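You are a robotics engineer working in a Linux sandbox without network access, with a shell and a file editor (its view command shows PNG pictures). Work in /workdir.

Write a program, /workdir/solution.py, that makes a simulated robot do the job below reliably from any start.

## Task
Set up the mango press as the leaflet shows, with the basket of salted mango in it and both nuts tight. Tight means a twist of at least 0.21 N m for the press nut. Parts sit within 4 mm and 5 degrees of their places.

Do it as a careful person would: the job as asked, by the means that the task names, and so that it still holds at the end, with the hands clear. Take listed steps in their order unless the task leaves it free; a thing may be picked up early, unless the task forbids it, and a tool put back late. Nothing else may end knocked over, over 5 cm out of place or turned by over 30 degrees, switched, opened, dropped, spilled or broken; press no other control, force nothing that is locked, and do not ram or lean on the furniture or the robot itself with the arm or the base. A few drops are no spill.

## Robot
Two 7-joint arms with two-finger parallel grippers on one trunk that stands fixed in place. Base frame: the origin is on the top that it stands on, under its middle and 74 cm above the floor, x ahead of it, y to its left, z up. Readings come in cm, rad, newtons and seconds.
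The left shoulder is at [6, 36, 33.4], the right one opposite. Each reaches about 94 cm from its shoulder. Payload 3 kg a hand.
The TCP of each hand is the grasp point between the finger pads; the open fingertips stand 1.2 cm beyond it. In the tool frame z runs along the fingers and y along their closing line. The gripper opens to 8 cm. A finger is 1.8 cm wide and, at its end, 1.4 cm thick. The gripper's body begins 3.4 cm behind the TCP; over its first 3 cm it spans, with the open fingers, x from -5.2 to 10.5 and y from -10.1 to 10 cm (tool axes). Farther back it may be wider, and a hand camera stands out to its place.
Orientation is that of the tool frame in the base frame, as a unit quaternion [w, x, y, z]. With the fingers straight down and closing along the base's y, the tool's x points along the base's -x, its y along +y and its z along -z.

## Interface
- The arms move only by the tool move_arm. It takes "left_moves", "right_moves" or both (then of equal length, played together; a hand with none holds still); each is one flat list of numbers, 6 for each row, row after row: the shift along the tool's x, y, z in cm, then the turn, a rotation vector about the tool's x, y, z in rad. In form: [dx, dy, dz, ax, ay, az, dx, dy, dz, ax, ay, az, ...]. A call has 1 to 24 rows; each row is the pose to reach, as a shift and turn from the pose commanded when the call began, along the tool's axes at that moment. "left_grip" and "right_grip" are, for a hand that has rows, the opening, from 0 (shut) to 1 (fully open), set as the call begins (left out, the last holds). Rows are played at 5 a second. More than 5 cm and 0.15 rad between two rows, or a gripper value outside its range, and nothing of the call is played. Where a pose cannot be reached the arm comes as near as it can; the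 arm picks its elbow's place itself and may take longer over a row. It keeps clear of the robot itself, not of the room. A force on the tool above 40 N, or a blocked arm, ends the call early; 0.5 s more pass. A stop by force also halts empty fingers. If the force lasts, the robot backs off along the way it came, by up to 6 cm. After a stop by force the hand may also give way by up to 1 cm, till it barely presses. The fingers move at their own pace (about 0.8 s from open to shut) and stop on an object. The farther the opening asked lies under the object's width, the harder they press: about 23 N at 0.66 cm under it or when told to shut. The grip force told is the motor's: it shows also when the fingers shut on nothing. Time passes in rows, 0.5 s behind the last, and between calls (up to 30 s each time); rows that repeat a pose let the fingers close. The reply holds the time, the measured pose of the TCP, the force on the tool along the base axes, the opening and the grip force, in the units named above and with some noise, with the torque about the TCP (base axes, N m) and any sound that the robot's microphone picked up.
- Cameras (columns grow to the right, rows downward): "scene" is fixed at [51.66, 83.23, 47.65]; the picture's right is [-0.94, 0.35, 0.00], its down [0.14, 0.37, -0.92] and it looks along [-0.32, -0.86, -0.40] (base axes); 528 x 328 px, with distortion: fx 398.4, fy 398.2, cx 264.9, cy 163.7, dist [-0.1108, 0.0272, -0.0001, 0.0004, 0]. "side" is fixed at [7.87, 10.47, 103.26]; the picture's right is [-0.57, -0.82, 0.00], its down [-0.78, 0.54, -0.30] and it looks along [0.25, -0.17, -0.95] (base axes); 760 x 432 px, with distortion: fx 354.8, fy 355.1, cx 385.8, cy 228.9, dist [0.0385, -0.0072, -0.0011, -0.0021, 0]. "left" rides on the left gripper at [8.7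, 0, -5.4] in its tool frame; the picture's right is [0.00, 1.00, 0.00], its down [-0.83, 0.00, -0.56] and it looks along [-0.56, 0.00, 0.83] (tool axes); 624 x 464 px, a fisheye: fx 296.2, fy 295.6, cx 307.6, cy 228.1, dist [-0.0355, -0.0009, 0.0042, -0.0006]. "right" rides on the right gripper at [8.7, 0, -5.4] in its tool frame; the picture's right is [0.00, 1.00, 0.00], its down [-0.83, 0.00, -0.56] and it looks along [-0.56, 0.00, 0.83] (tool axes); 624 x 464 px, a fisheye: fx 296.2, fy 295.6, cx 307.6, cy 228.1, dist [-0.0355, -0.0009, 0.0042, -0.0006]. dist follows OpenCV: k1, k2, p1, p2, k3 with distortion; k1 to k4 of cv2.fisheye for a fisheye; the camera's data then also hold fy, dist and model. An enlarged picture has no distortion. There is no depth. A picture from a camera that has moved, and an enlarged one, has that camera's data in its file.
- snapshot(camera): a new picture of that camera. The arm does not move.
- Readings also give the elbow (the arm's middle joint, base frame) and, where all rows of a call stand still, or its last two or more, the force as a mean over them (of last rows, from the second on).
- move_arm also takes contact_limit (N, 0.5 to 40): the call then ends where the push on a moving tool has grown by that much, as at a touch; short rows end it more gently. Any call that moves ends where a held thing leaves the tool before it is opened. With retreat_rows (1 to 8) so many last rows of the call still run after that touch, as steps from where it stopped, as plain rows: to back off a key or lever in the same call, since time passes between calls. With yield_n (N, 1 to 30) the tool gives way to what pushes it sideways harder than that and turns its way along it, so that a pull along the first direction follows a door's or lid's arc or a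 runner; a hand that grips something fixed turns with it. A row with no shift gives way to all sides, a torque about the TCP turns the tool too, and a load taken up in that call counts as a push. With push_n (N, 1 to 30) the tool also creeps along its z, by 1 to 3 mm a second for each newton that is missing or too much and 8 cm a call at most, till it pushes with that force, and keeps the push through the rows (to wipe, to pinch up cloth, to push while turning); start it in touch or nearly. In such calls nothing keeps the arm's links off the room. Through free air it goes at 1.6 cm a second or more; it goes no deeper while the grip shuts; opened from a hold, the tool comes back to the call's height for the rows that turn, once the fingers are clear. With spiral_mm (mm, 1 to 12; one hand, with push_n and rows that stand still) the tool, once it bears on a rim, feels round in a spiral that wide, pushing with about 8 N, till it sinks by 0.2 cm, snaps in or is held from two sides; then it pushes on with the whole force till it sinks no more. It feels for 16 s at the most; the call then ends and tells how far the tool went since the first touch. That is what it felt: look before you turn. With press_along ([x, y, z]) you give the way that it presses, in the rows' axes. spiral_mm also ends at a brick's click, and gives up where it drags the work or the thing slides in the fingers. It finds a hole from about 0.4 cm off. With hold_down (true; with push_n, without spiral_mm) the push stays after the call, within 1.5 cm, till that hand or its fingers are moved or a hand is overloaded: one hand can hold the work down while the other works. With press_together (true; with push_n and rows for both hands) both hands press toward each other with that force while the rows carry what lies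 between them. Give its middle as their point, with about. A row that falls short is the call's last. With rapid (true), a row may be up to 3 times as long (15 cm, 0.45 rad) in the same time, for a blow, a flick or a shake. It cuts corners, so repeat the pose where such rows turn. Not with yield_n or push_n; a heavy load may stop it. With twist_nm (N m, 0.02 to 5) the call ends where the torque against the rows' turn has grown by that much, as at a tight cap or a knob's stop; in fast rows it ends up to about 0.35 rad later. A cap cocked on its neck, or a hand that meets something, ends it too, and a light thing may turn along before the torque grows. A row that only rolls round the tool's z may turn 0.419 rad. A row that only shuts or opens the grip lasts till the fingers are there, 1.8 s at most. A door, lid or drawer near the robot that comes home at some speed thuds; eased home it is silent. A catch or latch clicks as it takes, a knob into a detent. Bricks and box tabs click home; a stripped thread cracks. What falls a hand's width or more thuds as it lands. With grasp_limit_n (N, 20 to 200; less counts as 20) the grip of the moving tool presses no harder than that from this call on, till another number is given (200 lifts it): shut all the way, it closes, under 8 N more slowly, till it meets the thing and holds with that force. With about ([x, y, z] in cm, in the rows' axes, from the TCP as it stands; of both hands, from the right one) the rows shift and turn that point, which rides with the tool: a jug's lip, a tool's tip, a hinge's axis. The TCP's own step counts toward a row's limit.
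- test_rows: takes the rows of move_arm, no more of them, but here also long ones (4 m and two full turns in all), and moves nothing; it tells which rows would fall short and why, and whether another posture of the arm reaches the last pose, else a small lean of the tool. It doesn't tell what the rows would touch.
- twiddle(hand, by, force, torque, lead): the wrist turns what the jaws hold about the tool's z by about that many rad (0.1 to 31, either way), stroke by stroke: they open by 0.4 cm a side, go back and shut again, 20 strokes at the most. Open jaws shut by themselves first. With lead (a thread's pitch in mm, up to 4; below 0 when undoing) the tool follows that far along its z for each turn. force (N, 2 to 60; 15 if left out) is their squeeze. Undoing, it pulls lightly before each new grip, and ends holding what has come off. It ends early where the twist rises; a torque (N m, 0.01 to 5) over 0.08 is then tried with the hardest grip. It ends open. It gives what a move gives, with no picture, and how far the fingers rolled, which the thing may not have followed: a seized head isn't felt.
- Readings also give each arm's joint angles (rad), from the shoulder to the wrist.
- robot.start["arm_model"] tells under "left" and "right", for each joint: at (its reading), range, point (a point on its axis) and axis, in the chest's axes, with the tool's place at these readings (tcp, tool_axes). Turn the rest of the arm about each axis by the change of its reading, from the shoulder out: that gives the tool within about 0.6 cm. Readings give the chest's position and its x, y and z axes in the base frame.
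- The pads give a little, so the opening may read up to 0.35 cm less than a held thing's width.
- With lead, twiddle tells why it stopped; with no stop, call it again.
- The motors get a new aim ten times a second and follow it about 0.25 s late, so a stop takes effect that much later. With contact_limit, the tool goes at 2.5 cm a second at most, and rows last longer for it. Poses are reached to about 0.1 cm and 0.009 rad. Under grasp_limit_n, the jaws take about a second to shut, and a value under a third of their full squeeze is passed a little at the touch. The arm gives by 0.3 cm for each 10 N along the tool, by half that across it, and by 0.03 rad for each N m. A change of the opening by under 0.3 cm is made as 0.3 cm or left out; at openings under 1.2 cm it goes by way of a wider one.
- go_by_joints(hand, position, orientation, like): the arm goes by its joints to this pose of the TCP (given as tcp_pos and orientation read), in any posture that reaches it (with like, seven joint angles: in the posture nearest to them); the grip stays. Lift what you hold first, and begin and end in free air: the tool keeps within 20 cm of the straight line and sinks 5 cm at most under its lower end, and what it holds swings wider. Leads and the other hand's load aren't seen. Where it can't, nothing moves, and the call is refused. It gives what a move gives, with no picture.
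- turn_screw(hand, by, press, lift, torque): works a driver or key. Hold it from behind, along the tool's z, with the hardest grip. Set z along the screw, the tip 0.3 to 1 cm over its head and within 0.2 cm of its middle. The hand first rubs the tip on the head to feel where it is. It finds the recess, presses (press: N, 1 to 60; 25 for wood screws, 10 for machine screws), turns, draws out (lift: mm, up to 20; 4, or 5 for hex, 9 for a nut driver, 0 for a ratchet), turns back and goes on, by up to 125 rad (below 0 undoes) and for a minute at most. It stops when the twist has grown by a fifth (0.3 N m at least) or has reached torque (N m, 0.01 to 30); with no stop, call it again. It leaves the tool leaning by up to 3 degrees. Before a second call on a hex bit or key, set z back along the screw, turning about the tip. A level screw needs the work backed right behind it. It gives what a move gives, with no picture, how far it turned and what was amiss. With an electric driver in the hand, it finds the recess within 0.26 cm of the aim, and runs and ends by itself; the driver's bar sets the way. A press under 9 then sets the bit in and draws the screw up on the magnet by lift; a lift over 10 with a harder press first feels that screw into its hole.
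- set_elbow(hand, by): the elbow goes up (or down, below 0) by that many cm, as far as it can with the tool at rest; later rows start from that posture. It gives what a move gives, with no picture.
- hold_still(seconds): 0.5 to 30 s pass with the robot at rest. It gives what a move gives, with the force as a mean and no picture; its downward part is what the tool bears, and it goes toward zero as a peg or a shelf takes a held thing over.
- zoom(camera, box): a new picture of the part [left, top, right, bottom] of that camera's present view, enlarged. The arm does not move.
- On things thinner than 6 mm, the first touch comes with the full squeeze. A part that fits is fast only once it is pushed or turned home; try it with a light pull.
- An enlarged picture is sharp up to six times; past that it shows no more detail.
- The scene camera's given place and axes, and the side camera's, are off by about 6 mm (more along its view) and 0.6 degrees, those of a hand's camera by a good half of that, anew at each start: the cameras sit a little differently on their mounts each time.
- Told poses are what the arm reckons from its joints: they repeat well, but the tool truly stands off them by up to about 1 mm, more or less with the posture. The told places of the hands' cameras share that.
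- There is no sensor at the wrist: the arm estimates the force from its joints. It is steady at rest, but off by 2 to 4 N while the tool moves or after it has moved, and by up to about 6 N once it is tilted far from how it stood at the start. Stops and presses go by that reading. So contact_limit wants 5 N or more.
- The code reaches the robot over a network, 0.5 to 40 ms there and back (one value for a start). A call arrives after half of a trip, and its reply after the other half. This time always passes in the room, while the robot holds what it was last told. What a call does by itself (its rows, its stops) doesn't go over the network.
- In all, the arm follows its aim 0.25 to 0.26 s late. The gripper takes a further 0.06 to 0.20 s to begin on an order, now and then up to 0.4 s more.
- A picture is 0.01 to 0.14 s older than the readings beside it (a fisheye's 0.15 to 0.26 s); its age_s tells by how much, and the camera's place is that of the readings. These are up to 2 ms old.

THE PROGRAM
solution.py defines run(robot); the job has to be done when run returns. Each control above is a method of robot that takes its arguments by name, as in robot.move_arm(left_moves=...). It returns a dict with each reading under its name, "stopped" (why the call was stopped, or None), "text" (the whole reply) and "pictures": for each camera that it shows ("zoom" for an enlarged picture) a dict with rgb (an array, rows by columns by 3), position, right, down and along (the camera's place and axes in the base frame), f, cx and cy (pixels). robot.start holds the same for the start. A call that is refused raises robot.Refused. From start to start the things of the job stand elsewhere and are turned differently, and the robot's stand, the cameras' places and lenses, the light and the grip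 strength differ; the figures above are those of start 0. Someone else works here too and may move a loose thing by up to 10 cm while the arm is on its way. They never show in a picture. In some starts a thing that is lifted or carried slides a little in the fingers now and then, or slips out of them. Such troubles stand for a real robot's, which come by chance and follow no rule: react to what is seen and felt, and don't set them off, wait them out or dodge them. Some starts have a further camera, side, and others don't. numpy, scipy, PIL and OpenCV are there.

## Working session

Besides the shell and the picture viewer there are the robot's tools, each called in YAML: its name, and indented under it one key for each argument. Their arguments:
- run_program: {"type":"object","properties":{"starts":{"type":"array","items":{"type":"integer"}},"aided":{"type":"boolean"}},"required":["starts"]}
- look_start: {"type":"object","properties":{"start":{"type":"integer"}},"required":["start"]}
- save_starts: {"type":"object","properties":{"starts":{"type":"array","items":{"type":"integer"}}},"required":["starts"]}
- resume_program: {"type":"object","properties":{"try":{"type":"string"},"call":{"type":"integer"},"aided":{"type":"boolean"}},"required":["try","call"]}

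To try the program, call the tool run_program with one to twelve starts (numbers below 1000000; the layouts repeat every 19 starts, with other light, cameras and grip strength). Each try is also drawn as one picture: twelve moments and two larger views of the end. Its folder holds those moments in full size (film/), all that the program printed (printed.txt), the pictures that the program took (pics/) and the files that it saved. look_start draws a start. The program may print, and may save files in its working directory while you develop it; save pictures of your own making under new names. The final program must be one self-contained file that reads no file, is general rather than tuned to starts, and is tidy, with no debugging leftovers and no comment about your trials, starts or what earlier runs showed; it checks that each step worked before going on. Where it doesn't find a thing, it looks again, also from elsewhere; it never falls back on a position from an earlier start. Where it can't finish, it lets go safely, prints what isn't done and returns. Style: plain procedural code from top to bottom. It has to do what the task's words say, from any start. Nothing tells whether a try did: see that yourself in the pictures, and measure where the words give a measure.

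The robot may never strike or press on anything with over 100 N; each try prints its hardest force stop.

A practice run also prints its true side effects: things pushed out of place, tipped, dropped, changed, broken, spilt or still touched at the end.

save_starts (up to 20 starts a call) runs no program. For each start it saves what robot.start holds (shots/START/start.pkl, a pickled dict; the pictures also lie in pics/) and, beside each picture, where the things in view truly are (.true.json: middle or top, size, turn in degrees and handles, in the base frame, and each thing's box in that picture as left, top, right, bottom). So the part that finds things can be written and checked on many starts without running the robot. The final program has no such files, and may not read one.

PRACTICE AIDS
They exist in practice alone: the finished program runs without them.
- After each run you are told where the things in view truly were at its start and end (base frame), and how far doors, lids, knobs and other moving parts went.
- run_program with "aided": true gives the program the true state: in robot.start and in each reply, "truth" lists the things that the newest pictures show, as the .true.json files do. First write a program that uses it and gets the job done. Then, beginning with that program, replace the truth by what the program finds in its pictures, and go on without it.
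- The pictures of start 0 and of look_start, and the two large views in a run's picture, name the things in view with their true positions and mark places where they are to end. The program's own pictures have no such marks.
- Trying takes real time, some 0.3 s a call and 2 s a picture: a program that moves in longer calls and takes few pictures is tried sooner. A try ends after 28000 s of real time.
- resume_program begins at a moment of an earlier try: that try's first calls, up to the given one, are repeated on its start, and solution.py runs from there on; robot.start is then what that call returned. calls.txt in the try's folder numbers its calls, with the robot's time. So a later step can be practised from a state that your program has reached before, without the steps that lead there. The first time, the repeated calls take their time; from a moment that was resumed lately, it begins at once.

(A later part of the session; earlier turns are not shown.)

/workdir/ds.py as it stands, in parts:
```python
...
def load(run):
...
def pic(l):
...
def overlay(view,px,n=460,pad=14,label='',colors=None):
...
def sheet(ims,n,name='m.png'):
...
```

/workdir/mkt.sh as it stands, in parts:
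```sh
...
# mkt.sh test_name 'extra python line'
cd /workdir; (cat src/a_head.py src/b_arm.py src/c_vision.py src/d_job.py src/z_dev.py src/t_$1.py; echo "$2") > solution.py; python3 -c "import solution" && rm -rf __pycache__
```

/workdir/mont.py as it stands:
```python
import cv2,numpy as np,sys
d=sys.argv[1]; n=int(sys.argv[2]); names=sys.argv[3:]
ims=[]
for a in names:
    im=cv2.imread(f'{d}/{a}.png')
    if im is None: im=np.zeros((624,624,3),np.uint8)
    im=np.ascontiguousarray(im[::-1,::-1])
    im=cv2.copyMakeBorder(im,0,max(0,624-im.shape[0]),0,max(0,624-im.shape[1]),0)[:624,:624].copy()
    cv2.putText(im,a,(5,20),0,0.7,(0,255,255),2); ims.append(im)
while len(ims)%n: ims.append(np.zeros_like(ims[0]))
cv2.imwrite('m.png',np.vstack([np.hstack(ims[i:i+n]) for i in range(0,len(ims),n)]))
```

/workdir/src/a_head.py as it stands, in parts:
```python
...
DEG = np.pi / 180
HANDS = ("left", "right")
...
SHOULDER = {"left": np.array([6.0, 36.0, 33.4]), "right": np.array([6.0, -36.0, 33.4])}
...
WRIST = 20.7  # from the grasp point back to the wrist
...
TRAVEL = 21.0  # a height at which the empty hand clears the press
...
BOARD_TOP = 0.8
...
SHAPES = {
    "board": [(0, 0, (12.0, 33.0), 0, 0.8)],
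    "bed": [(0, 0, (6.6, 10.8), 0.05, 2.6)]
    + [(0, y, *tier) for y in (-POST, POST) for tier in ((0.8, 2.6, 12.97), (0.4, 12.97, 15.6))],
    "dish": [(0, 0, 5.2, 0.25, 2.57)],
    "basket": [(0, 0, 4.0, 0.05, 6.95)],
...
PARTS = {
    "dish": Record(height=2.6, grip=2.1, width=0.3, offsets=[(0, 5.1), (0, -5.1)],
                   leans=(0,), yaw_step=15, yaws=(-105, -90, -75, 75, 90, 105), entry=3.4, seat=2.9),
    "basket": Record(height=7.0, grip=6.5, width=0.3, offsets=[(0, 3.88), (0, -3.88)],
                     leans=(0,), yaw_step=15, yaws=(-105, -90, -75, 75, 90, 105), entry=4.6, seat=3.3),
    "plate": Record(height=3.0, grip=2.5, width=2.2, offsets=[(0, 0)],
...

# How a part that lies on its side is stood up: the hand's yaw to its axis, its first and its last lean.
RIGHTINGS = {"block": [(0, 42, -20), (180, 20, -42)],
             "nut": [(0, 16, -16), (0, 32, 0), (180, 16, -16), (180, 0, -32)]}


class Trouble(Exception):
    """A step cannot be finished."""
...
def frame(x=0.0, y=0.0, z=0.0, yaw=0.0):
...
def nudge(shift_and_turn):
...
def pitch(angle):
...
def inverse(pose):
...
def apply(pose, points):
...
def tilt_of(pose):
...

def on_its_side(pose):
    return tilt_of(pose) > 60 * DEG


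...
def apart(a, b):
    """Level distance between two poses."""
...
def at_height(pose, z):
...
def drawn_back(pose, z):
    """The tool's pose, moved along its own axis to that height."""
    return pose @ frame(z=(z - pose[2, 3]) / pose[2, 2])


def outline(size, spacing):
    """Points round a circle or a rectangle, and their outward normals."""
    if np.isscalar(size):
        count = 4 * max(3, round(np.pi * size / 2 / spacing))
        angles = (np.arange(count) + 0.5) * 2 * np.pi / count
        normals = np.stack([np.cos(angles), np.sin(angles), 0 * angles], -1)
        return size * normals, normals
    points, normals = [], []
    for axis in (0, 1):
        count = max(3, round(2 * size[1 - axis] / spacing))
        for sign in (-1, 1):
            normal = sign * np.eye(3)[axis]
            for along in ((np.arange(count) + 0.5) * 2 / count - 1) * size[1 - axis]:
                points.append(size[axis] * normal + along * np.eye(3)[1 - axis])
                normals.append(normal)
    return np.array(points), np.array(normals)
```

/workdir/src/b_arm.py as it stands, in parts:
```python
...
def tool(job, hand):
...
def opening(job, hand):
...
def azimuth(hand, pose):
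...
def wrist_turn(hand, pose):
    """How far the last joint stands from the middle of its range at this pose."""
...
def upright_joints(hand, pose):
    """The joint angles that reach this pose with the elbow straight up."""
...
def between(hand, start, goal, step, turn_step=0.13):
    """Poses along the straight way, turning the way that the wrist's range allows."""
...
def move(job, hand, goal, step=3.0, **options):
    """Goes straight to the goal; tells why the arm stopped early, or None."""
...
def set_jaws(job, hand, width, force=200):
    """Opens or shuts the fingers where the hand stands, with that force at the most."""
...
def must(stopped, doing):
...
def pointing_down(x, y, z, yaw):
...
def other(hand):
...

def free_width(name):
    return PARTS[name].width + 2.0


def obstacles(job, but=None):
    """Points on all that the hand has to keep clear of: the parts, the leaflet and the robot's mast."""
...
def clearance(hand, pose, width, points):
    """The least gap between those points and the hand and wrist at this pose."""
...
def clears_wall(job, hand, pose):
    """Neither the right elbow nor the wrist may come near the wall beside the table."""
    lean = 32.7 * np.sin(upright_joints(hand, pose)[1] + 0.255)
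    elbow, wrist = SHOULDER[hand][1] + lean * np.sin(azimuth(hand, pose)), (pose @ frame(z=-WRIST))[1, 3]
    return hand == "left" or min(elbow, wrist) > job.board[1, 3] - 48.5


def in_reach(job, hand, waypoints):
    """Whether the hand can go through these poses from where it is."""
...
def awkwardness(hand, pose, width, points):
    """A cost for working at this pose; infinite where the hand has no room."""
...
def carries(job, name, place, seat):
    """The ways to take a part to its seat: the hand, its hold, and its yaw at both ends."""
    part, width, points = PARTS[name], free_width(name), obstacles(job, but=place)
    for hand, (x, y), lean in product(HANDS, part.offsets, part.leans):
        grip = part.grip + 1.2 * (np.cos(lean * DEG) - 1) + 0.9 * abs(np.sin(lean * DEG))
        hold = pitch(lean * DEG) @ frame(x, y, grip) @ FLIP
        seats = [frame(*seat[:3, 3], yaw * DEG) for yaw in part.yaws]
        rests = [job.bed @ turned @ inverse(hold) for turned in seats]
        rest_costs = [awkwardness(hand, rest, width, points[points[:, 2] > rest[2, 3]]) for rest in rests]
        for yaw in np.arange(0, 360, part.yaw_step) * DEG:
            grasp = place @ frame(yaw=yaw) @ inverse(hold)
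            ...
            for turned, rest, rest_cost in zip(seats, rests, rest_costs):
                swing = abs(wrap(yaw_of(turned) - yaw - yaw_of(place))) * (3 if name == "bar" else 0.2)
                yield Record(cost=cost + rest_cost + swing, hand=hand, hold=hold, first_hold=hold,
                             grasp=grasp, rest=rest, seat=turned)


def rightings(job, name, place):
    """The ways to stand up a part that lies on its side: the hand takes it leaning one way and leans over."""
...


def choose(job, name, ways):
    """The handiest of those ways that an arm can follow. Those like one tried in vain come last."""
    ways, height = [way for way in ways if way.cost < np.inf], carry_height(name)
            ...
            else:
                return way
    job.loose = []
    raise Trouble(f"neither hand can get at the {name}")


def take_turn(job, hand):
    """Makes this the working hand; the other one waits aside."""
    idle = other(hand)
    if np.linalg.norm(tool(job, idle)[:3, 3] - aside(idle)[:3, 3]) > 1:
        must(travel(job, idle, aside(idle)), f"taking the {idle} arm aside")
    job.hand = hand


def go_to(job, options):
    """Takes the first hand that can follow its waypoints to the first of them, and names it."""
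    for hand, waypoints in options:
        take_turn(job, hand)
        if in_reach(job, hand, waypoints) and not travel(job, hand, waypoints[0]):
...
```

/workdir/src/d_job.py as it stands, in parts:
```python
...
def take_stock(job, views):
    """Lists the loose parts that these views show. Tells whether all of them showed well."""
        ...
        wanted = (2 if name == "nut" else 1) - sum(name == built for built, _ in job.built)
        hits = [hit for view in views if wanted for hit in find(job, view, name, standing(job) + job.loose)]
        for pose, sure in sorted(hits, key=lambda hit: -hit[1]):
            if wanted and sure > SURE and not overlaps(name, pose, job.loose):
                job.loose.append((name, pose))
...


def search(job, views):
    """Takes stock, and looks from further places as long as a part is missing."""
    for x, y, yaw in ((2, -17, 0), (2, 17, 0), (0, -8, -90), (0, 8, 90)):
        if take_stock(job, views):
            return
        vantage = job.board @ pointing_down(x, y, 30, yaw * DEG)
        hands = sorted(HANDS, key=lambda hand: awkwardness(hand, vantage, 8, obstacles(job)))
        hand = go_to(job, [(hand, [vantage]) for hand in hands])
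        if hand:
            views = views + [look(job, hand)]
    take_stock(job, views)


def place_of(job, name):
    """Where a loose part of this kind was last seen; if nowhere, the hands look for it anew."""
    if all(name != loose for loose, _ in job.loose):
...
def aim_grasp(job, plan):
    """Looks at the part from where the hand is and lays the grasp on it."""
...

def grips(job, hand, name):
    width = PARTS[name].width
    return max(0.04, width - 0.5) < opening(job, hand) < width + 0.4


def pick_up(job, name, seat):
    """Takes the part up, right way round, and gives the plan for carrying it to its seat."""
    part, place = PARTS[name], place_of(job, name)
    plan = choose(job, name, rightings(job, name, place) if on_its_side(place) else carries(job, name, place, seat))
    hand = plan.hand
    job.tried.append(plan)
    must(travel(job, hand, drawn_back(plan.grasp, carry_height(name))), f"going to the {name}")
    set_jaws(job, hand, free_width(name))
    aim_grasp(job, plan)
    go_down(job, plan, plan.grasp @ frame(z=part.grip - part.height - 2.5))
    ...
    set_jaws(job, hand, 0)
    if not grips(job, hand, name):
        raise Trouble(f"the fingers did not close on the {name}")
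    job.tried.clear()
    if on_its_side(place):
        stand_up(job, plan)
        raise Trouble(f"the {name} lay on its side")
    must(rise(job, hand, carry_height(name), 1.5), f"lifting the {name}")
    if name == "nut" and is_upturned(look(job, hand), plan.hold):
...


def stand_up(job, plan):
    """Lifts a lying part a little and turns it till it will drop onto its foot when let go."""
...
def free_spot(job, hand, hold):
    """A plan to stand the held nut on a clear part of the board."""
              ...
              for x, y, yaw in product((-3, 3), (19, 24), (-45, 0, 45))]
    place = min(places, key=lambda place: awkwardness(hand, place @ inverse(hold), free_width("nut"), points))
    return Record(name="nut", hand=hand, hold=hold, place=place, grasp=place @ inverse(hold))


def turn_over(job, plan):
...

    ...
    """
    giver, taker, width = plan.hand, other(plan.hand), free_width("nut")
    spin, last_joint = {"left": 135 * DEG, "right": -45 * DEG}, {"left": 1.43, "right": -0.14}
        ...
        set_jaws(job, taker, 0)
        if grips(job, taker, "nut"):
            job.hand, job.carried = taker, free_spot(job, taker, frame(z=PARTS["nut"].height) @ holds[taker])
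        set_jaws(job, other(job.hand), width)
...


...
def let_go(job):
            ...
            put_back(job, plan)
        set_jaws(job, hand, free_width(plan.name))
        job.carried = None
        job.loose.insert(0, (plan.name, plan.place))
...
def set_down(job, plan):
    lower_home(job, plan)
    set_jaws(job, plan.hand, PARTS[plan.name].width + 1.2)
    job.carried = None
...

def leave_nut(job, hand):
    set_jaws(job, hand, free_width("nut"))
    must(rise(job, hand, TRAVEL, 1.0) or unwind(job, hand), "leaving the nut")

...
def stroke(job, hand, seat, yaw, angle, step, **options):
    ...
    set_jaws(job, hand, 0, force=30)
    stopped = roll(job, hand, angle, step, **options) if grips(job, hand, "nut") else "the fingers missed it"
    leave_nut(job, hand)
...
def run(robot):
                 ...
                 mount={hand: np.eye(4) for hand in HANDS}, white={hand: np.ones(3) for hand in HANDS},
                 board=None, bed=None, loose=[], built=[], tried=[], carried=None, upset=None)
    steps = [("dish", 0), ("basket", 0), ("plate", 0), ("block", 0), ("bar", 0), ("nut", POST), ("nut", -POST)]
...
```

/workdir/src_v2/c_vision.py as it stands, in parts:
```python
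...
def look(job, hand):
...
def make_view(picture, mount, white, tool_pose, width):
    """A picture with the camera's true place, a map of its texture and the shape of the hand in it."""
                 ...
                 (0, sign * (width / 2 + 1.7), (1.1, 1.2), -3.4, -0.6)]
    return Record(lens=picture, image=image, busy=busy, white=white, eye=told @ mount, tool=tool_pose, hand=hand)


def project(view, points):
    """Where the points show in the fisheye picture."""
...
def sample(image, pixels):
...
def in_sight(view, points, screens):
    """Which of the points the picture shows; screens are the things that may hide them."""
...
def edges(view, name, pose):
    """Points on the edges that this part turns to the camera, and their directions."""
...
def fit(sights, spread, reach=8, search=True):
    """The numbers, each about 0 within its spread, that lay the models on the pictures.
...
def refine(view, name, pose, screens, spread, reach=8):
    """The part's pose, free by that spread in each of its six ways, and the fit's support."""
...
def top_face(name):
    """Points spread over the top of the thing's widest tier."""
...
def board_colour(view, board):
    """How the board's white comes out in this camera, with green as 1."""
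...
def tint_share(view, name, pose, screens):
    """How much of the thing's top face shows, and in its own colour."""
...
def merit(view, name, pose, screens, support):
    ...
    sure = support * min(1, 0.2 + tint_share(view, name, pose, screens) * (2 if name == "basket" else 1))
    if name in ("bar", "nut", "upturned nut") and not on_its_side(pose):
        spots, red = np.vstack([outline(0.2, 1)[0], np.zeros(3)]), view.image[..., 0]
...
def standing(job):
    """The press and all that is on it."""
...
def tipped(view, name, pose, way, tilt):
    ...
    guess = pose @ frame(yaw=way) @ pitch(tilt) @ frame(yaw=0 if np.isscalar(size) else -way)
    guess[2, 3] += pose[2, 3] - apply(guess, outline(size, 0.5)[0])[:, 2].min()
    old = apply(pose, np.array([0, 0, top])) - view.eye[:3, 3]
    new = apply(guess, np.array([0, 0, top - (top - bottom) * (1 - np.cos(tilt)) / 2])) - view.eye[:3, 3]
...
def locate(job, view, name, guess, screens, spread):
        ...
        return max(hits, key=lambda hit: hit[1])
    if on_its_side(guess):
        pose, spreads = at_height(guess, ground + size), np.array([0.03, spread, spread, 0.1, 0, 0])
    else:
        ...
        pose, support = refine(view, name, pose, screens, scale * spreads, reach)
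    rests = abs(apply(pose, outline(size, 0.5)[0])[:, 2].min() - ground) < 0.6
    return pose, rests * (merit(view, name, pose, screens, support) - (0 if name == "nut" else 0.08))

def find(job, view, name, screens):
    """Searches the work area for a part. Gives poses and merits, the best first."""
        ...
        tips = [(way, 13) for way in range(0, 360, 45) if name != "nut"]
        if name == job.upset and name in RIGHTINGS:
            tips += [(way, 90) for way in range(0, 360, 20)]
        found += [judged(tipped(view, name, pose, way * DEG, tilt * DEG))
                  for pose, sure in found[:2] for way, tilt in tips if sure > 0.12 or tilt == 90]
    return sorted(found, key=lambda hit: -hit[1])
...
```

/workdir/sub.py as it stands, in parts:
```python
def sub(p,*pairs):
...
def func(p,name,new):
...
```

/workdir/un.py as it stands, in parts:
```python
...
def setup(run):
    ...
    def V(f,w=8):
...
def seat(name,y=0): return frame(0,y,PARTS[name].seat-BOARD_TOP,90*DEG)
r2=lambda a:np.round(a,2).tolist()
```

```bash
cd /workdir && python3 - <<'P'
import glob,os
for run in ('063_start111','063_start118'):
    snaps=[l.split() for l in open(f'runs/{run}/calls.txt') if 'snapshot' in l]
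    F=sorted(os.path.basename(f)[:-4] for f in glob.glob(f'runs/{run}/pics/*.png') if not os.path.basename(f).startswith('000'))
    print(run,len(snaps),len(F))
    print([(s[0],s[1],f) for s,f in zip(snaps,F)][20:56])
P
python3 mont.py runs/063_start111/pics 3 160_right 168_right 186_right 191_left 193_right 228_right
```

```text
063_start111 109 109
[('123', '158.1', '145_left'), ('127', '161.8', '149_left'), ('137', '175.7', '160_right'), ('144', '186.6', '168_right'), ('160', '203.9', '186_right'), ('165', '212.2', '191_left'), ('167', '213.2', '193_right'), ('175', '229.9', '202_right'), ('182', '245.9', '210_right'), ('190', '268.7', '219_left'), ('198', '294.3', '228_right'), ('202', '320.1', '233_left'), ('204', '321.1', '235_right'), ('212', '338.4', '244_right'), ('219', '356.5', '252_right'), ('227', '380.4', '261_left'), ('235', '407.7', '270_right'), ('239', '433.4', '275_left'), ('241', '434.4', '277_right'), ('249', '452.4', '286_right'), ('255', '468.0', '292_right'), ('262', '490.2', '300_left'), ('269', '514.5', '308_right'), ('273', '539.1', '313_left'), ('275', '540.1', '315_right'), ('283', '556.5', '323_right'), ('290', '572.6', '331_right'), ('298', '595.6', '339_left'), ('306', '622.7', '348_right'), ('310', '648.4', '353_left'), ('312', '649.5', '355_right'), ('320', '666.3', '363_right'), ('327', '683.0', '371_right'), ('335', '707.1', '379_left'), ('343', '733.4', '388_right'), ('347', '758.4', '392_left')]
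063_start118 114 114
[('133', '190.0', '157_left'), ('142', '200.5', '167_left'), ('145', '203.7', '170_left'), ('150', '212.0', '176_left'), ('157', '218.6', '183_left'), ('161', '222.4', '188_left'), ('174', '237.8', '202_right'), ('178', '246.4', '207_right'), ('187', '257.0', '216_right'), ('190', '260.4', '220_right'), ('194', '265.9', '224_right'), ('201', '273.7', '231_right'), ('205', '277.2', '236_right'), ('234', '283.2', '265_right'), ('241', '294.9', '273_right'), ('280', '314.2', '313_right'), ('291', '330.7', '325_left'), ('293', '331.8', '327_right'), ('301', '349.9', '336_right'), ('307', '368.6', '343_right'), ('315', '397.4', '352_left'), ('323', '429.4', '361_right'), ('327', '461.9', '366_left'), ('329', '463.0', '368_right'), ('337', '480.9', '376_right'), ('344', '500.0', '384_right'), ('352', '526.5', '393_left'), ('360', '557.0', '402_right'), ('364', '588.0', '407_left'), ('366', '589.1', '409_right'), ('374', '608.0', '417_right'), ('381', '627.4', '425_right'), ('389', '656.3', '434_left'), ('397', '689.3', '442_right'), ('401', '720.2', '447_left'), ('403', '721.2', '449_right')]
```

View /workdir/m.png

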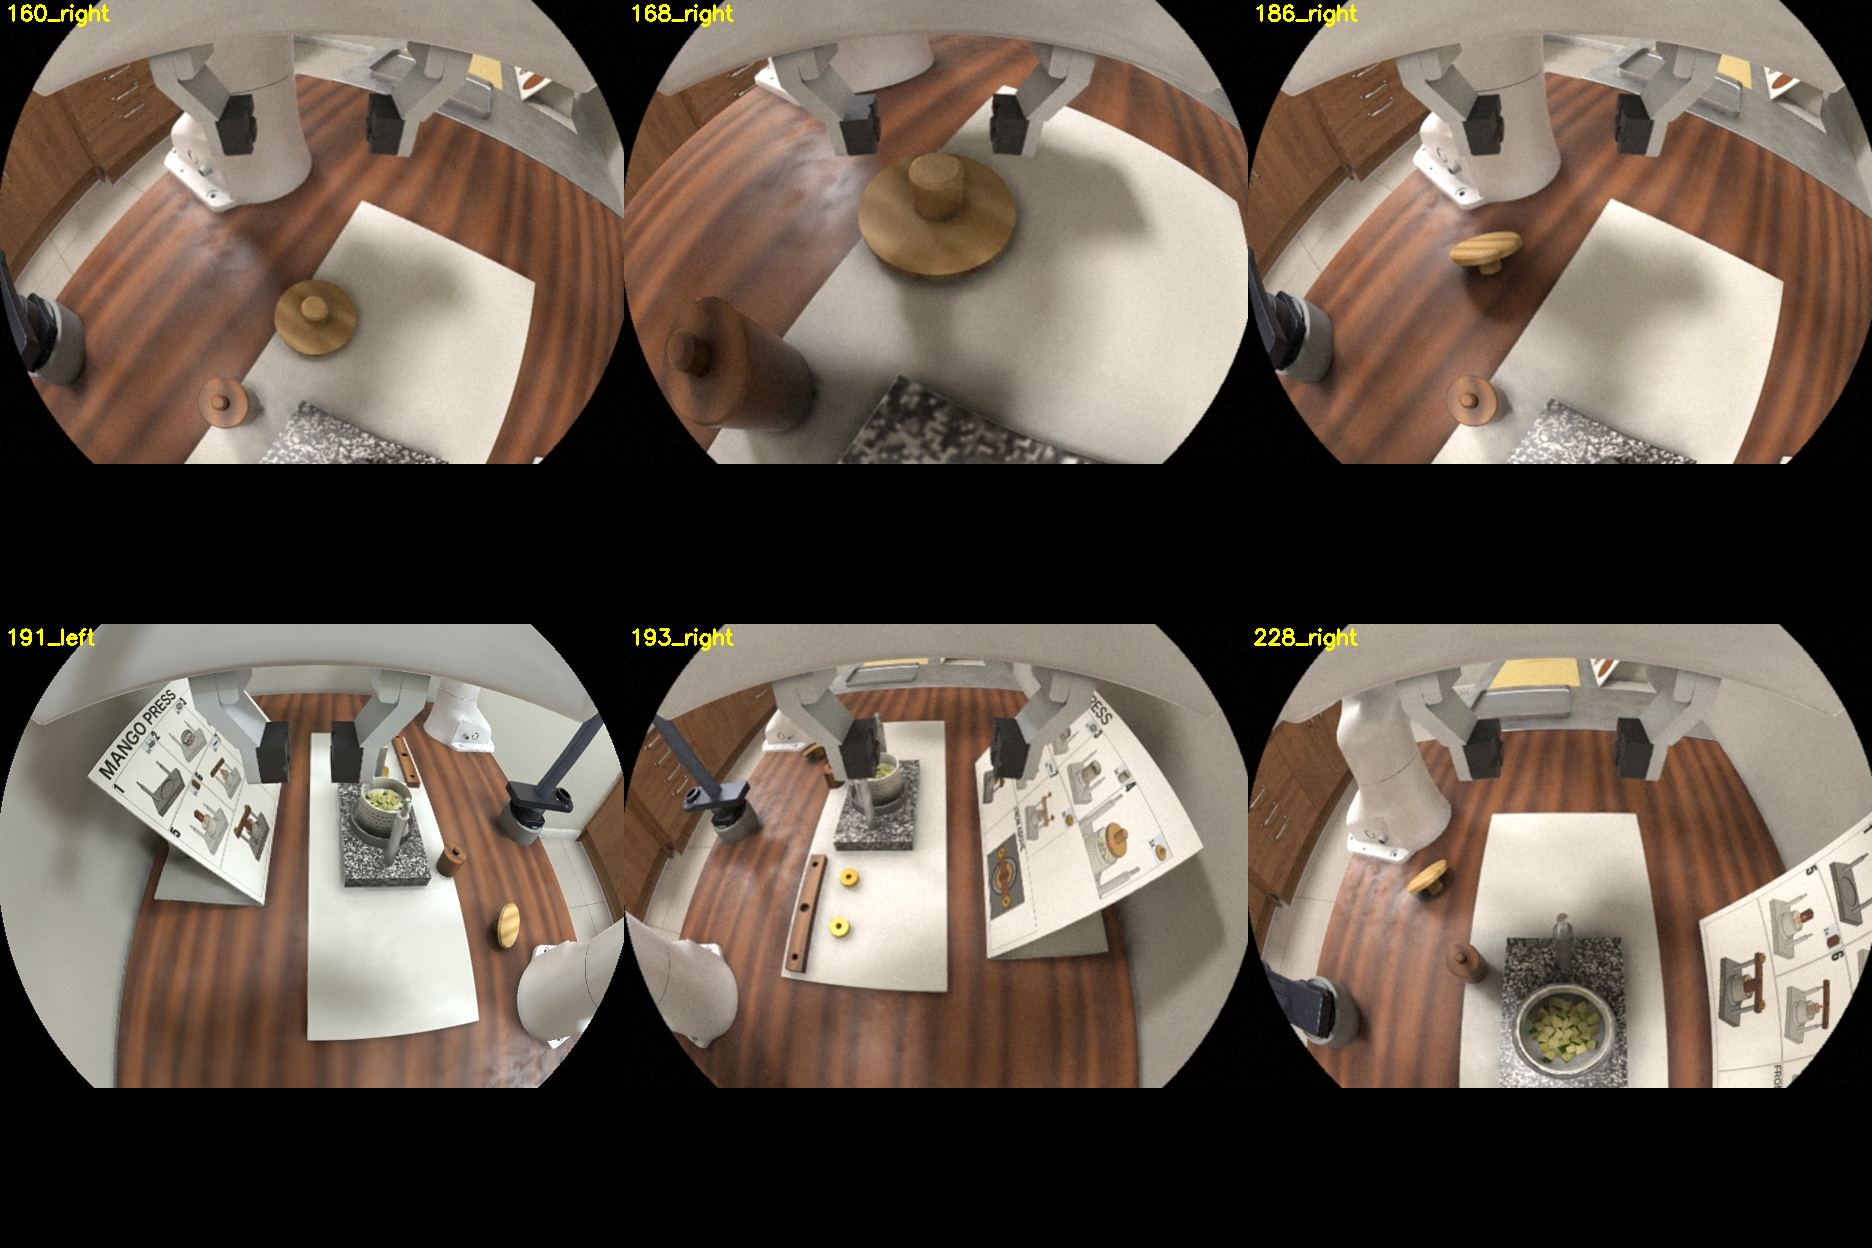

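```bash
cd /workdir && python3 t_proj.py 063_start118 "[16.3,27.4,2]" 265 365 m.png
```

```text
265_right.png [23.77, 29.73, 22.04] 135 [384.06, 139.49] True dist 28
273_right.png [21.88, 31.75, 8.8] 135 [442.65, 219.84] True dist 16
313_right.png [23.93, 29.82, 22.11] 135 [387.08, 139.72] True dist 28
325_left.png [43.9, 27.02, 34.03] -90 [122.9, 134.66] True dist 47
327_right.png [43.98, -27.08, 33.94] 90 [416.6, 349.3] False dist 78
336_right.png [34.96, -13.84, 30.07] 0 [583.81, 47.78] False dist 54
343_right.png [34.9, 20.14, 29.93] 0 [379.69, -26.92] False dist 35
352_left.png [32.85, -4.74, 30.14] -90 [170.14, -90.55] False dist 44
361_right.png [32.93, 11.05, 30.06] 90 [420.94, 237.69] True dist 45
```

View /workdir/m.png

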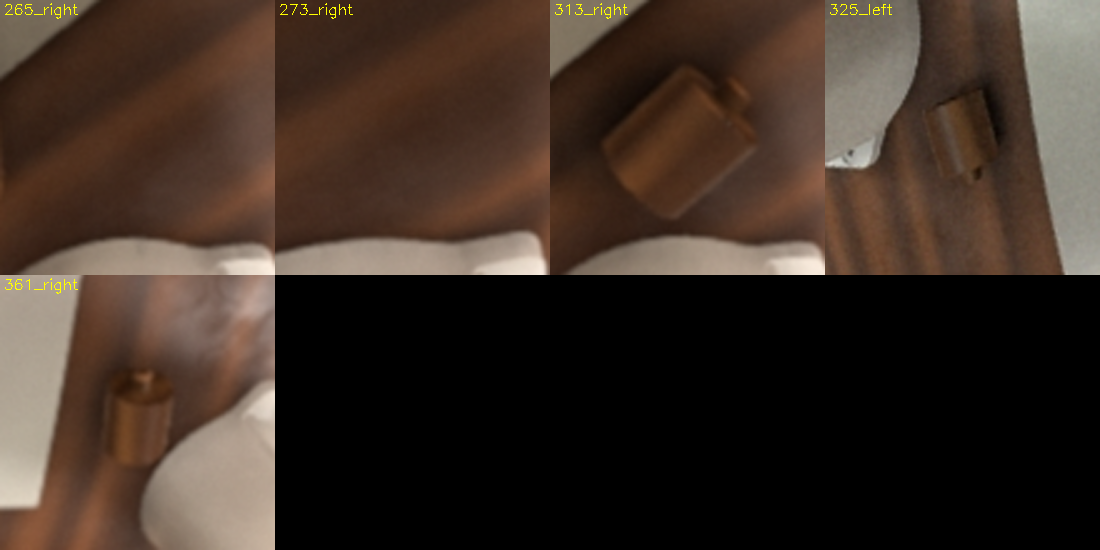

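```bash
cd /workdir && rm -rf src_v2f && cp -r src src_v2f && python3 - <<'P'
from sub import *
A,B,C,D=('src/a_head.py','src/b_arm.py','src/c_vision.py','src/d_job.py')
sub(A,('''
# How a part that lies on its side is stood up: the hand's yaw to its axis, its first and its last lean.
RIGHTINGS = {"block": [(0, 42, -20), (180, 20, -42)],
             "nut": [(0, 16, -16), (0, 32, 0), (180, 16, -16), (180, 0, -32)]}
''','''NUT = PARTS["nut"]

# The parts that may topple and roll: the tilt at which they lie then, and the sweep by which
# they have to be tipped back to drop onto their feet, in degrees.
FALLEN = {"plate": Record(tilt=139, sweep=72), "block": Record(tilt=90, sweep=62), "nut": Record(tilt=90, sweep=32)}
'''),
('''def on_its_side(pose):
    return tilt_of(pose) > 60 * DEG
''','''def has_fallen(pose):
    return pose[2, 2] < 0.5
'''),
('''    """The tool's pose, moved along its own axis to that height."""
    return pose @ frame(z=(z - pose[2, 3]) / pose[2, 2])
''','''    """The tool's pose, moved to that height along its own axis, or straight up if it leans far."""
    return pose @ frame(z=(z - pose[2, 3]) / pose[2, 2]) if tilt_of(pose) < 35 * DEG else at_height(pose, z)
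'''),
('''    return np.array(points), np.array(normals)
''','''    return np.array(points), np.array(normals)


def lowest(name, pose):
    """The height of the part's lowest point at this pose."""
    return min(apply(pose, outline(size, 0.5)[0] + [x, y, z])[:, 2].min()
               for x, y, size, bottom, top in SHAPES[name] for z in (bottom, top))
'''))
sub(B,('''def free_width(name):
    return PARTS[name].width + 2.0
''','''def free_width(part):
    return min(part.width + 2.0, 8.0)
'''),
('''PARTS[name], free_width(name), obstacles(job, but=place)''','''PARTS[name], free_width(PARTS[name]), obstacles(job, but=place)'''),
('''                yield Record(cost=cost + rest_cost + swing, hand=hand, hold=hold, first_hold=hold,
                             grasp=grasp, rest=rest, seat=turned)''','''                yield Record(cost=cost + rest_cost + swing, hand=hand, width=part.width, hold=hold,
                             first_hold=hold, grasp=grasp, rest=rest, seat=turned)'''),
('''    lean = 32.7 * np.sin(upright_joints(hand, pose)[1] + 0.255)
    elbow, wrist = SHOULDER[hand][1] + lean * np.sin(azimuth(hand, pose)), (pose @ frame(z=-WRIST))[1, 3]
    return hand == "left" or min(elbow, wrist) > job.board[1, 3] - 48.5
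''','''    wrist = pose @ frame(z=-WRIST)
    lean = 32.7 * np.sin(upright_joints(hand, frame(z=-WRIST) @ wrist)[1] + 0.255)
    elbow = SHOULDER[hand][1] + lean * np.sin(azimuth(hand, wrist))
    return hand == "left" or min(elbow, wrist[1, 3]) > job.board[1, 3] - 48.5
'''),
('''                return way
    job.loose = []
    raise Trouble(f"neither hand can get at the {name}")
''','''                return way
    return None


def make_plan(job, name, place, seat):
    """A way to seat the part, or to stand it up if it has fallen, or at least to bring it into the open."""
    if has_fallen(place):
        plan = choose(job, name, shifts(job, name, place, FALLEN[name].sweep))
    else:
        plan = choose(job, name, carries(job, name, place, seat))
    if not plan and name in FALLEN:
        plan = choose(job, name, shifts(job, name, place, 0))
    if not plan:
        job.loose = []
        raise Trouble(f"neither hand can get at the {name}")
    return plan
'''),
('''"""The handiest of those ways that an arm can follow. Those like one tried in vain come last."""''','''"""The handiest of those ways that an arm can follow, or None. Those like one tried in vain come last."""'''))
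func(B,'rightings','''
def clear_spots(job, points):
    """The places on the board where a small part has room all round."""
    spots = [job.board @ frame(x, y, BOARD_TOP) for x, y in product((-5, 0, 5), (-27, -22, -17, 17, 22, 27))]
    return [spot for spot in spots if np.linalg.norm(points[:, :2] - spot[:2, 3], axis=1).min() > 5.5]


def shifts(job, name, place, sweep):
    """The ways to take a part to a clear spot and to tip it by the sweep. The hand may lean far for this."""
    (_, _, radius, bottom, top), points = SHAPES[name][0], obstacles(job, but=place)
    spots = sorted(clear_spots(job, points), key=lambda spot: apart(spot, place))[:7]
    if has_fallen(place):
        grip, width, yaws = (bottom + top) / 2, 2 * radius, (0, 180)
    else:
        grip, width, yaws = PARTS[name].grip, PARTS[name].width, range(0, 360, 15)
    middle, heading = (place @ frame(z=grip))[:3, 3], np.arctan2(place[1, 2], place[0, 2])
    for hand, yaw, lean in product(HANDS, yaws, range(-20, 51, 10)):
        grasp = pointing_down(*middle, heading + yaw * DEG) @ pitch(lean * DEG) @ frame(z=-0.6)
        last_lean = lean + (sweep if yaw else -sweep)
        cost = awkwardness(hand, grasp, width + 2, points) + abs(lean) / 20
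        if cost == np.inf or not -22 <= last_lean <= 52:
            continue
        for spot, turn in product(spots, range(0, 360, 30)):
            rest = spot @ pointing_down(0, 0, 0, turn * DEG) @ pitch(last_lean * DEG)
            rest = frame(z=BOARD_TOP - lowest(name, rest @ inverse(grasp) @ place)) @ rest
            swing = abs(wrist_turn(hand, rest) - wrist_turn(hand, grasp))
            yield Record(cost=cost + awkwardness(hand, rest, width + 2, points) + apart(spot, place) / 4 + swing / 2,
                         hand=hand, width=width, grasp=grasp, rest=rest, seat=None,
                         spot=spot if sweep else rest @ inverse(grasp) @ place)
''')
sub(C,('''if name in ("bar", "nut", "upturned nut") and not on_its_side(pose):''','''if name in ("bar", "nut", "upturned nut") and not has_fallen(pose):'''),
('''    guess[2, 3] += pose[2, 3] - apply(guess, outline(size, 0.5)[0])[:, 2].min()
''','''    guess[2, 3] += pose[2, 3] - lowest(name, guess)
'''),
('''    if on_its_side(guess):
''','''    if tilt_of(guess) > 60 * DEG:
'''),
('''    rests = abs(apply(pose, outline(size, 0.5)[0])[:, 2].min() - ground) < 0.6
''','''    rests = abs(lowest(name, pose) - ground) < 0.6
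'''),
('''        if name == job.upset and name in RIGHTINGS:
            tips += [(way, 90) for way in range(0, 360, 20)]
''','''        if name == job.upset and name in FALLEN:
            tips += [(way, FALLEN[name].tilt) for way in range(0, 360, 20)]
'''),
('''if sure > 0.12 or tilt == 90]''','''if sure > 0.12 or tilt > 60]'''))
sub(D,('''def grips(job, hand, name):
    width = PARTS[name].width
    return max(0.04, width - 0.5) < opening(job, hand) < width + 0.4
''','''def grips(job, hand, part):
    return max(0.04, part.width - 0.5) < opening(job, hand) < part.width + 0.4
'''),
('''    part, place = PARTS[name], place_of(job, name)
    plan = choose(job, name, rightings(job, name, place) if on_its_side(place) else carries(job, name, place, seat))
    hand = plan.hand
''','''    part, plan = PARTS[name], make_plan(job, name, place_of(job, name), seat)
    hand = plan.hand
'''),
('''    set_jaws(job, hand, free_width(name))
    aim_grasp(job, plan)''','''    set_jaws(job, hand, free_width(plan))
    aim_grasp(job, plan)'''),
('''    if not grips(job, hand, name):
        raise''','''    if not grips(job, hand, plan):
        raise'''),
('''    if on_its_side(place):
        stand_up(job, plan)
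        raise Trouble(f"the {name} lay on its side")
''','''    if plan.seat is None:
        shift(job, plan)
        raise Trouble(f"the {name} had to be stood in the open first")
'''),
('''plan.hand, other(plan.hand), free_width("nut")''','''plan.hand, other(plan.hand), free_width(NUT)'''),
('''        if grips(job, taker, "nut"):
            job.hand, job.carried = taker, free_spot(job, taker, frame(z=PARTS["nut"].height) @ holds[taker])''','''        if grips(job, taker, NUT):
            job.hand, job.carried = taker, free_spot(job, taker, frame(z=NUT.height) @ holds[taker])'''),
('''        set_jaws(job, hand, free_width(plan.name))
''','''        set_jaws(job, hand, free_width(plan))
'''),
('''    set_jaws(job, plan.hand, PARTS[plan.name].width + 1.2)''','''    set_jaws(job, plan.hand, plan.width + 1.2)'''),
('''def leave_nut(job, hand):
    set_jaws(job, hand, free_width("nut"))''','''def leave_nut(job, hand):
    set_jaws(job, hand, free_width(NUT))'''),
('''if grips(job, hand, "nut") else''','''if grips(job, hand, NUT) else'''),
('''    set_jaws(job, hand, free_width("nut"))
    for pose''','''    set_jaws(job, hand, free_width(NUT))
    for pose'''),
('''free_width("nut"), points))
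    return Record(name="nut", hand=hand, hold=hold,''','''free_width(NUT), points))
    return Record(name="nut", hand=hand, width=NUT.width, hold=hold,'''))
func(D,'stand_up','''
def shift(job, plan):
    """Takes the held part to its clear spot, low over the table if nothing stands in the way."""
    hand, points, height = plan.hand, obstacles(job), max(plan.grasp[2, 3], plan.rest[2, 3]) + 2
    low_way = between(hand, at_height(plan.grasp, height), at_height(plan.rest, height), 2.0, 0.3)
    if not in_reach(job, hand, low_way[::3]) or any(
            clearance(hand, pose, plan.width, points) < 0.5
            or np.linalg.norm(points[:, :2] - pose[:2, 3], axis=1).min() < plan.width / 2 + 1.5 for pose in low_way):
        height = TRAVEL + 2
    for pose in (plan.grasp, plan.rest):
        must(move(job, hand, at_height(pose, height), 1.0), f"taking the {plan.name} into the open")
    move(job, hand, frame(z=-0.2) @ plan.rest, 0.5, contact_limit=8)
    plan.grasp, plan.place = tool(job, hand), plan.spot
''')
P
grep -n "free_width(\"\|on_its_side\|RIGHTINGS" src/[a-d]_*.py src/z_dev.py
```

```text
(no output)
```

```bash
cd /workdir && python3 - <<'P'
from sub import *
A,B,C,D=('src/a_head.py','src/b_arm.py','src/c_vision.py','src/d_job.py')
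sub(B,('.min() > 5.5]','.min() > 5.8]'))
sub(C,('''    return Record(lens=picture, image=image, busy=busy, white=white, eye=told @ mount, tool=tool_pose, hand=hand)''',
'''    return Record(lens=picture, image=image, busy=busy, white=white, eye=told @ mount,
                  tool=tool_pose, hand=hand, finds={})'''))
sub(D,('''        hits = [hit for view in views if wanted for hit in find(job, view, name, standing(job) + job.loose)]
        for pose, sure in sorted(hits, key=lambda hit: -hit[1]):
''','''        if not wanted:
            continue
        for view in views:
            if name not in view.finds:
                view.finds[name] = find(job, view, name, standing(job) + job.loose)
        for pose, sure in sorted((hit for view in views for hit in view.finds[name]), key=lambda hit: -hit[1]):
'''),
('''board=None, bed=None, loose=[], built=[], tried=[], carried=None, upset=None)''','''board=None, bed=None, loose=[], built=[], tried=[], carried=None, upset=None, searches=0)'''))
func(D,'search','''
def search(job, views):
    """Takes stock, and looks from further places as long as a part is missing. No two searches look alike."""
    swing = 35 * np.sin(2 * job.searches)
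    job.searches += 1
    for (x, y, yaw), side in product(((2, 17, 0), (-3, 22, 180), (0, 8, 90), (-4, 7, 200), (6, 28, 40)), (-1, 1)):
        if take_stock(job, views):
            return
        vantage = job.board @ pointing_down(x, side * y, 27, side * (yaw + swing) * DEG)
        hands = sorted(HANDS, key=lambda hand: awkwardness(hand, vantage, 8, obstacles(job)))
        hand = go_to(job, [(hand, [vantage]) for hand in hands])
        if hand:
            views = views + [look(job, hand)]
    take_stock(job, views)
''')
P
cat > t_fall.py <<'P'
import sys,time
from un import *
run,name=sys.argv[1:3]; job,V=setup(run); job.upset=name
built=['dish','basket']+(['plate'] if name=='block' else [])
job.built=[(n,seat(n)) for n in built]
for f in sys.argv[3:]:
    v=V(f); t=time.time(); h=find(job,v,name,standing(job))
    print(f,round(time.time()-t,1),[(r2(p[:3,3]),round(np.arccos(p[2,2])/DEG),round(np.arctan2(p[1,2],p[0,2])/DEG),round(s,2)) for p,s in h[:4]])
P
python3 t_fall.py 063_start111 plate 186 191 193 202 210 219 228; python3 t_fall.py 063_start118 block 313 325 361 366 402 407 442
```

```text
186 1.7 [([11.19, 25.78, 0.0], 0, 171, np.float64(0.12)), ([14.07, 22.27, 0.0], 0, -98, np.float64(0.1)), ([12.66, 24.85, 2.95], 135, -103, np.float64(0.08)), ([12.46, 24.97, 3.04], 141, 7, np.float64(0.08))]
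191 1.9 [([12.71, 23.04, 3.03], 140, -67, np.float64(0.42)), ([12.89, 23.21, 2.8], 138, -38, np.float64(0.38)), ([12.47, 23.14, 2.99], 141, -76, np.float64(0.3)), ([12.44, 22.97, 2.96], 140, -24, np.float64(0.29))]
193 1.1 [([36.68, -4.55, 0.8], 0, 98, np.float64(0.05)), ([20.46, 11.2, 0.8], 0, 144, np.float64(0.05)), ([10.17, -36.54, 0.0], 0, 166, np.float64(0.04)), ([9.57, -34.12, 0.0], 0, -158, np.float64(0.03))]
202 1.3 [([20.48, 11.95, -0.0], 0, -33, np.float64(0.05)), ([35.86, -33.13, 0.0], 0, -44, np.float64(0.04)), ([29.18, -15.56, 0.8], 0, -107, np.float64(0.04)), ([29.82, -19.31, 0.8], 0, -164, np.float64(0.03))]
210 1.3 [([30.26, -11.69, 0.8], 0, -71, np.float64(0.06)), ([29.33, -14.87, 0.8], 0, 42, np.float64(0.05)), ([27.83, -21.16, 0.8], 0, 167, np.float64(0.04)), ([32.09, -12.85, 0.8], 0, 120, np.float64(0.04))]
219 1.2 [([21.81, 12.37, 0.8], 0, -97, np.float64(0.11)), ([30.15, -11.28, 0.8], 0, 8, np.float64(0.05)), ([9.09, -32.33, 0.01], 0, -127, np.float64(0.04)), ([27.01, -33.5, 0.01], 0, 37, np.float64(0.04))]
228 1.8 [([14.4, 22.35, 3.04], 142, -76, np.float64(0.19)), ([13.85, 22.82, 0.71], 15, 135, np.float64(0.17)), ([13.58, 23.14, 0.0], 0, 151, np.float64(0.17)), ([11.28, 25.54, 0.0], 0, -13, np.float64(0.16))]
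313 2.0 [([16.21, 29.96, 2.01], 90, -85, np.float64(0.36)), ([16.32, 29.98, 2.0], 90, -87, np.float64(0.33)), ([17.34, 25.3, 2.0], 90, 106, np.float64(0.27)), ([17.44, 25.3, 2.0], 90, 107, np.float64(0.26))]
325 1.7 [([16.3, 28.25, 2.0], 90, 18, np.float64(0.28)), ([19.72, 29.29, 0.0], 0, 151, np.float64(0.27)), ([20.46, 29.71, 2.0], 90, -161, np.float64(0.25)), ([21.68, 29.61, 0.8], 0, 4, np.float64(0.24))]
361 1.9 [([16.95, 26.68, 0.53], 16, 129, np.float64(0.23)), ([16.19, 27.02, 0.01], 0, 138, np.float64(0.23)), ([16.32, 26.42, 0.5], 17, 99, np.float64(0.23)), ([14.7, 25.99, 2.0], 90, 75, np.float64(0.22))]
366 1.7 [([16.05, 30.03, 2.0], 90, -86, np.float64(0.4)), ([16.85, 25.54, 2.0], 90, 104, np.float64(0.31)), ([18.14, 25.84, 2.0], 90, 125, np.float64(0.27)), ([25.25, -6.29, 0.8], 0, -21, np.float64(0.26))]
402 1.7 [([14.75, 26.0, 2.0], 90, 75, np.float64(0.25)), ([13.9, 26.31, 2.0], 90, 60, np.float64(0.22)), ([16.98, 26.66, 0.55], 16, 128, np.float64(0.21)), ([17.09, 27.03, 0.49], 16, 176, np.float64(0.2))]
407 1.9 [([16.04, 30.02, 2.0], 90, -86, np.float64(0.41)), ([16.75, 25.49, 2.0], 90, 102, np.float64(0.4)), ([17.51, 30.23, 2.0], 90, -96, np.float64(0.29)), ([18.18, 25.77, 2.0], 90, 123, np.float64(0.27))]
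442 1.9 [([16.46, 26.58, 0.5], 17, 102, np.float64(0.21)), ([14.72, 26.13, 2.0], 90, 75, np.float64(0.21)), ([16.23, 27.08, 0.0], 0, 154, np.float64(0.2)), ([52.51, 21.58, 2.0], 90, 103, np.float64(0.19))]
```

```bash
cd /workdir && cat > t_fall2.py <<'P'
import sys,time
from un import *
def joint(run,name,pics,x,y,tilt,ways):
    job,V=setup(run); views=[V(f,4.2) for f in pics]; best=None
    for w in ways:
      for dx,dy in product((-1,0,1),(-1,0,1)):
        g=frame(x+dx,y+dy,0,w*DEG)@pitch(tilt*DEG); g=frame(z=-lowest(name,g))@g
        for sp in (.6,.2):
            t,s,_=fit([(v,name,lambda t:g@nudge(t),[]) for v in views],[sp,sp,sp,sp/4,sp/4,1e-5],12); g=g@nudge(t)
        if not best or s>best[1]: best=(g,s)
    g,s=best; print(run,r2(g[:3,3]),round(np.arccos(g[2,2])/DEG),round(np.arctan2(g[1,2],g[0,2])/DEG),round(s,2),'low',round(lowest(name,g),2))
    ims=[]
    for f,v in zip(pics,views):
        p,s=refine(v,name,g,[],[.1,.1,.1,.02,.02,0],5); pts,_=edges(v,name,p); px=project(v,apply(p,pts))
        face=project(v,apply(p,top_face(name)))[None]
        red,green,blue=np.moveaxis(np.log((sample(v.image,face)+8)/v.white),-1,0); hue=np.arctan2(green-blue,red-green)/DEG; sat=np.hypot(green-blue,red-green)
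        print(f,round(s,2),'tint',round(tint_share(v,name,p,[]),2),r2(np.percentile(hue,[10,50,90])),r2(np.percentile(sat,[10,50,90])))
        ims.append(ds.overlay(v,px,330,label=f))
    return ims
a=joint('063_start111','plate',['186','191','228'],13.3,22.5,139,(-30,0,30))
b=joint('063_start118','block',['313','366','361'],16.2,29.9,90,(-90,))
ds.sheet(a+b,3)
P
python3 t_fall2.py
```

```text
063_start111 [13.24, 23.05, 2.87] 142 -45 0.69 low -0.03
186 0.71 tint 1.0 [57.48, 61.0, 63.25] [0.35, 0.42, 0.48]
191 0.7 tint 0.96 [61.07, 63.86, 67.67] [0.32, 0.38, 0.44]
228 0.68 tint 1.0 [59.67, 62.39, 64.76] [0.34, 0.4, 0.49]
063_start118 [16.05, 30.01, 1.93] 91 -85 0.41 low -0.14
313 0.46 tint 1.0 [39.09, 41.97, 46.96] [0.44, 0.5, 0.55]
366 0.48 tint 1.0 [28.2, 39.44, 47.4] [0.23, 0.4, 0.51]
361 0.35 tint 1.0 [41.73, 46.14, 49.49] [0.48, 0.56, 0.64]
```

View /workdir/m.png

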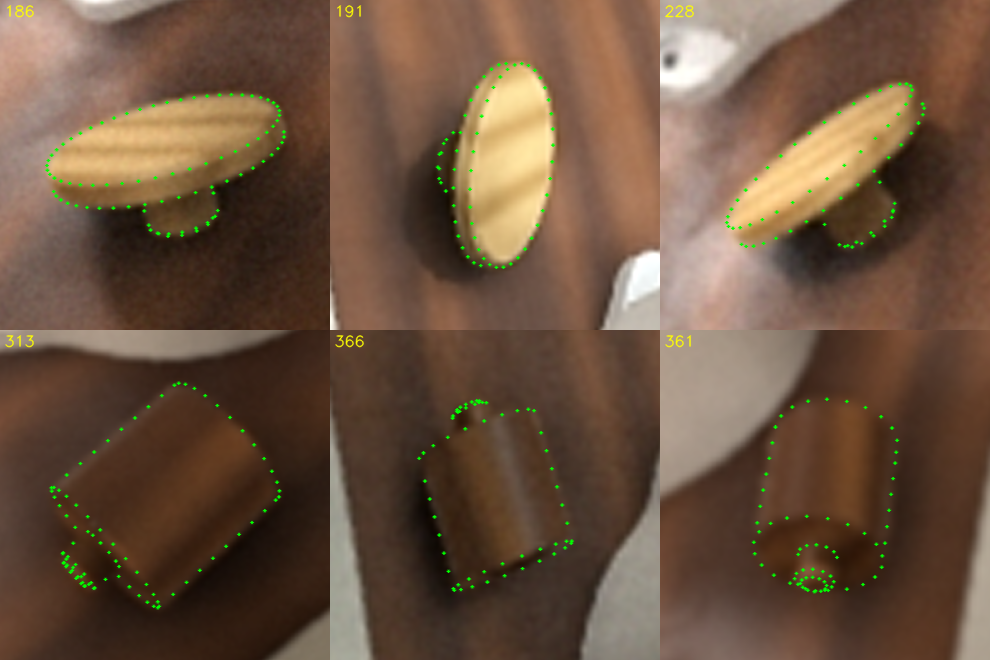

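```bash
cd /workdir && cat > t_hue.py <<'P'
import sys,time
from un import *
def hs(v,px):
    red,green,blue=np.moveaxis(np.log((sample(v.image,px)+8)/v.white),-1,0); return np.arctan2(green-blue,red-green)/DEG,np.hypot(green-blue,red-green)
ims=[]
for run in sorted(glob.glob('runs/0[456][1789]_*'))[::2]:
    if not os.path.exists(run+'/log.pkl'): continue
    L=ds.load(run)
    if len(L)<10 or L[0]['tag']!='survey' and L[0]['tag']!='<listcomp>': continue
    board=L[9]['board']; out=[]
    for l in L[:2]:
        v=make_view(ds.pic(l),np.eye(4),np.ones(3),l['tool'],8); v.white=board_colour(v,board)
        g=np.array([[x,y,0] for x in np.arange(11,board[0,3]-13,.3) for y in np.arange(-22,22,.3)]); g=g[in_sight(v,g,[])]
        h,s=hs(v,project(v,g)[None]); out.append(('T',np.percentile(h,[10,50,90,98]).round().tolist(),r2(np.median(s))))
        for n,p,t in l['T']:
            if n=='block':
                f=apply(p,top_face('block'))
                if in_sight(v,f,[]).all() and np.linalg.norm(v.eye[:3,3]-p[:3,3])<50:
                    h,s=hs(v,project(v,f)[None]); out.append(('B',np.percentile(h,[10,50,90]).round().tolist(),r2(np.median(s))))
    print(run[5:],*out)
P
python3 t_hue.py
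```

```text
Traceback (most recent call last):
  File "/workdir/t_hue.py", line 8, in <module>
    L=ds.load(run)
  File "/workdir/ds.py", line 10, in load
    assert l['hand'] in f,(f,l['tag'])
           ^^^^^^^^^^^^^^
AssertionError: ('runs/041_start60/pics/197_right.png', 'aim_grasp')
```

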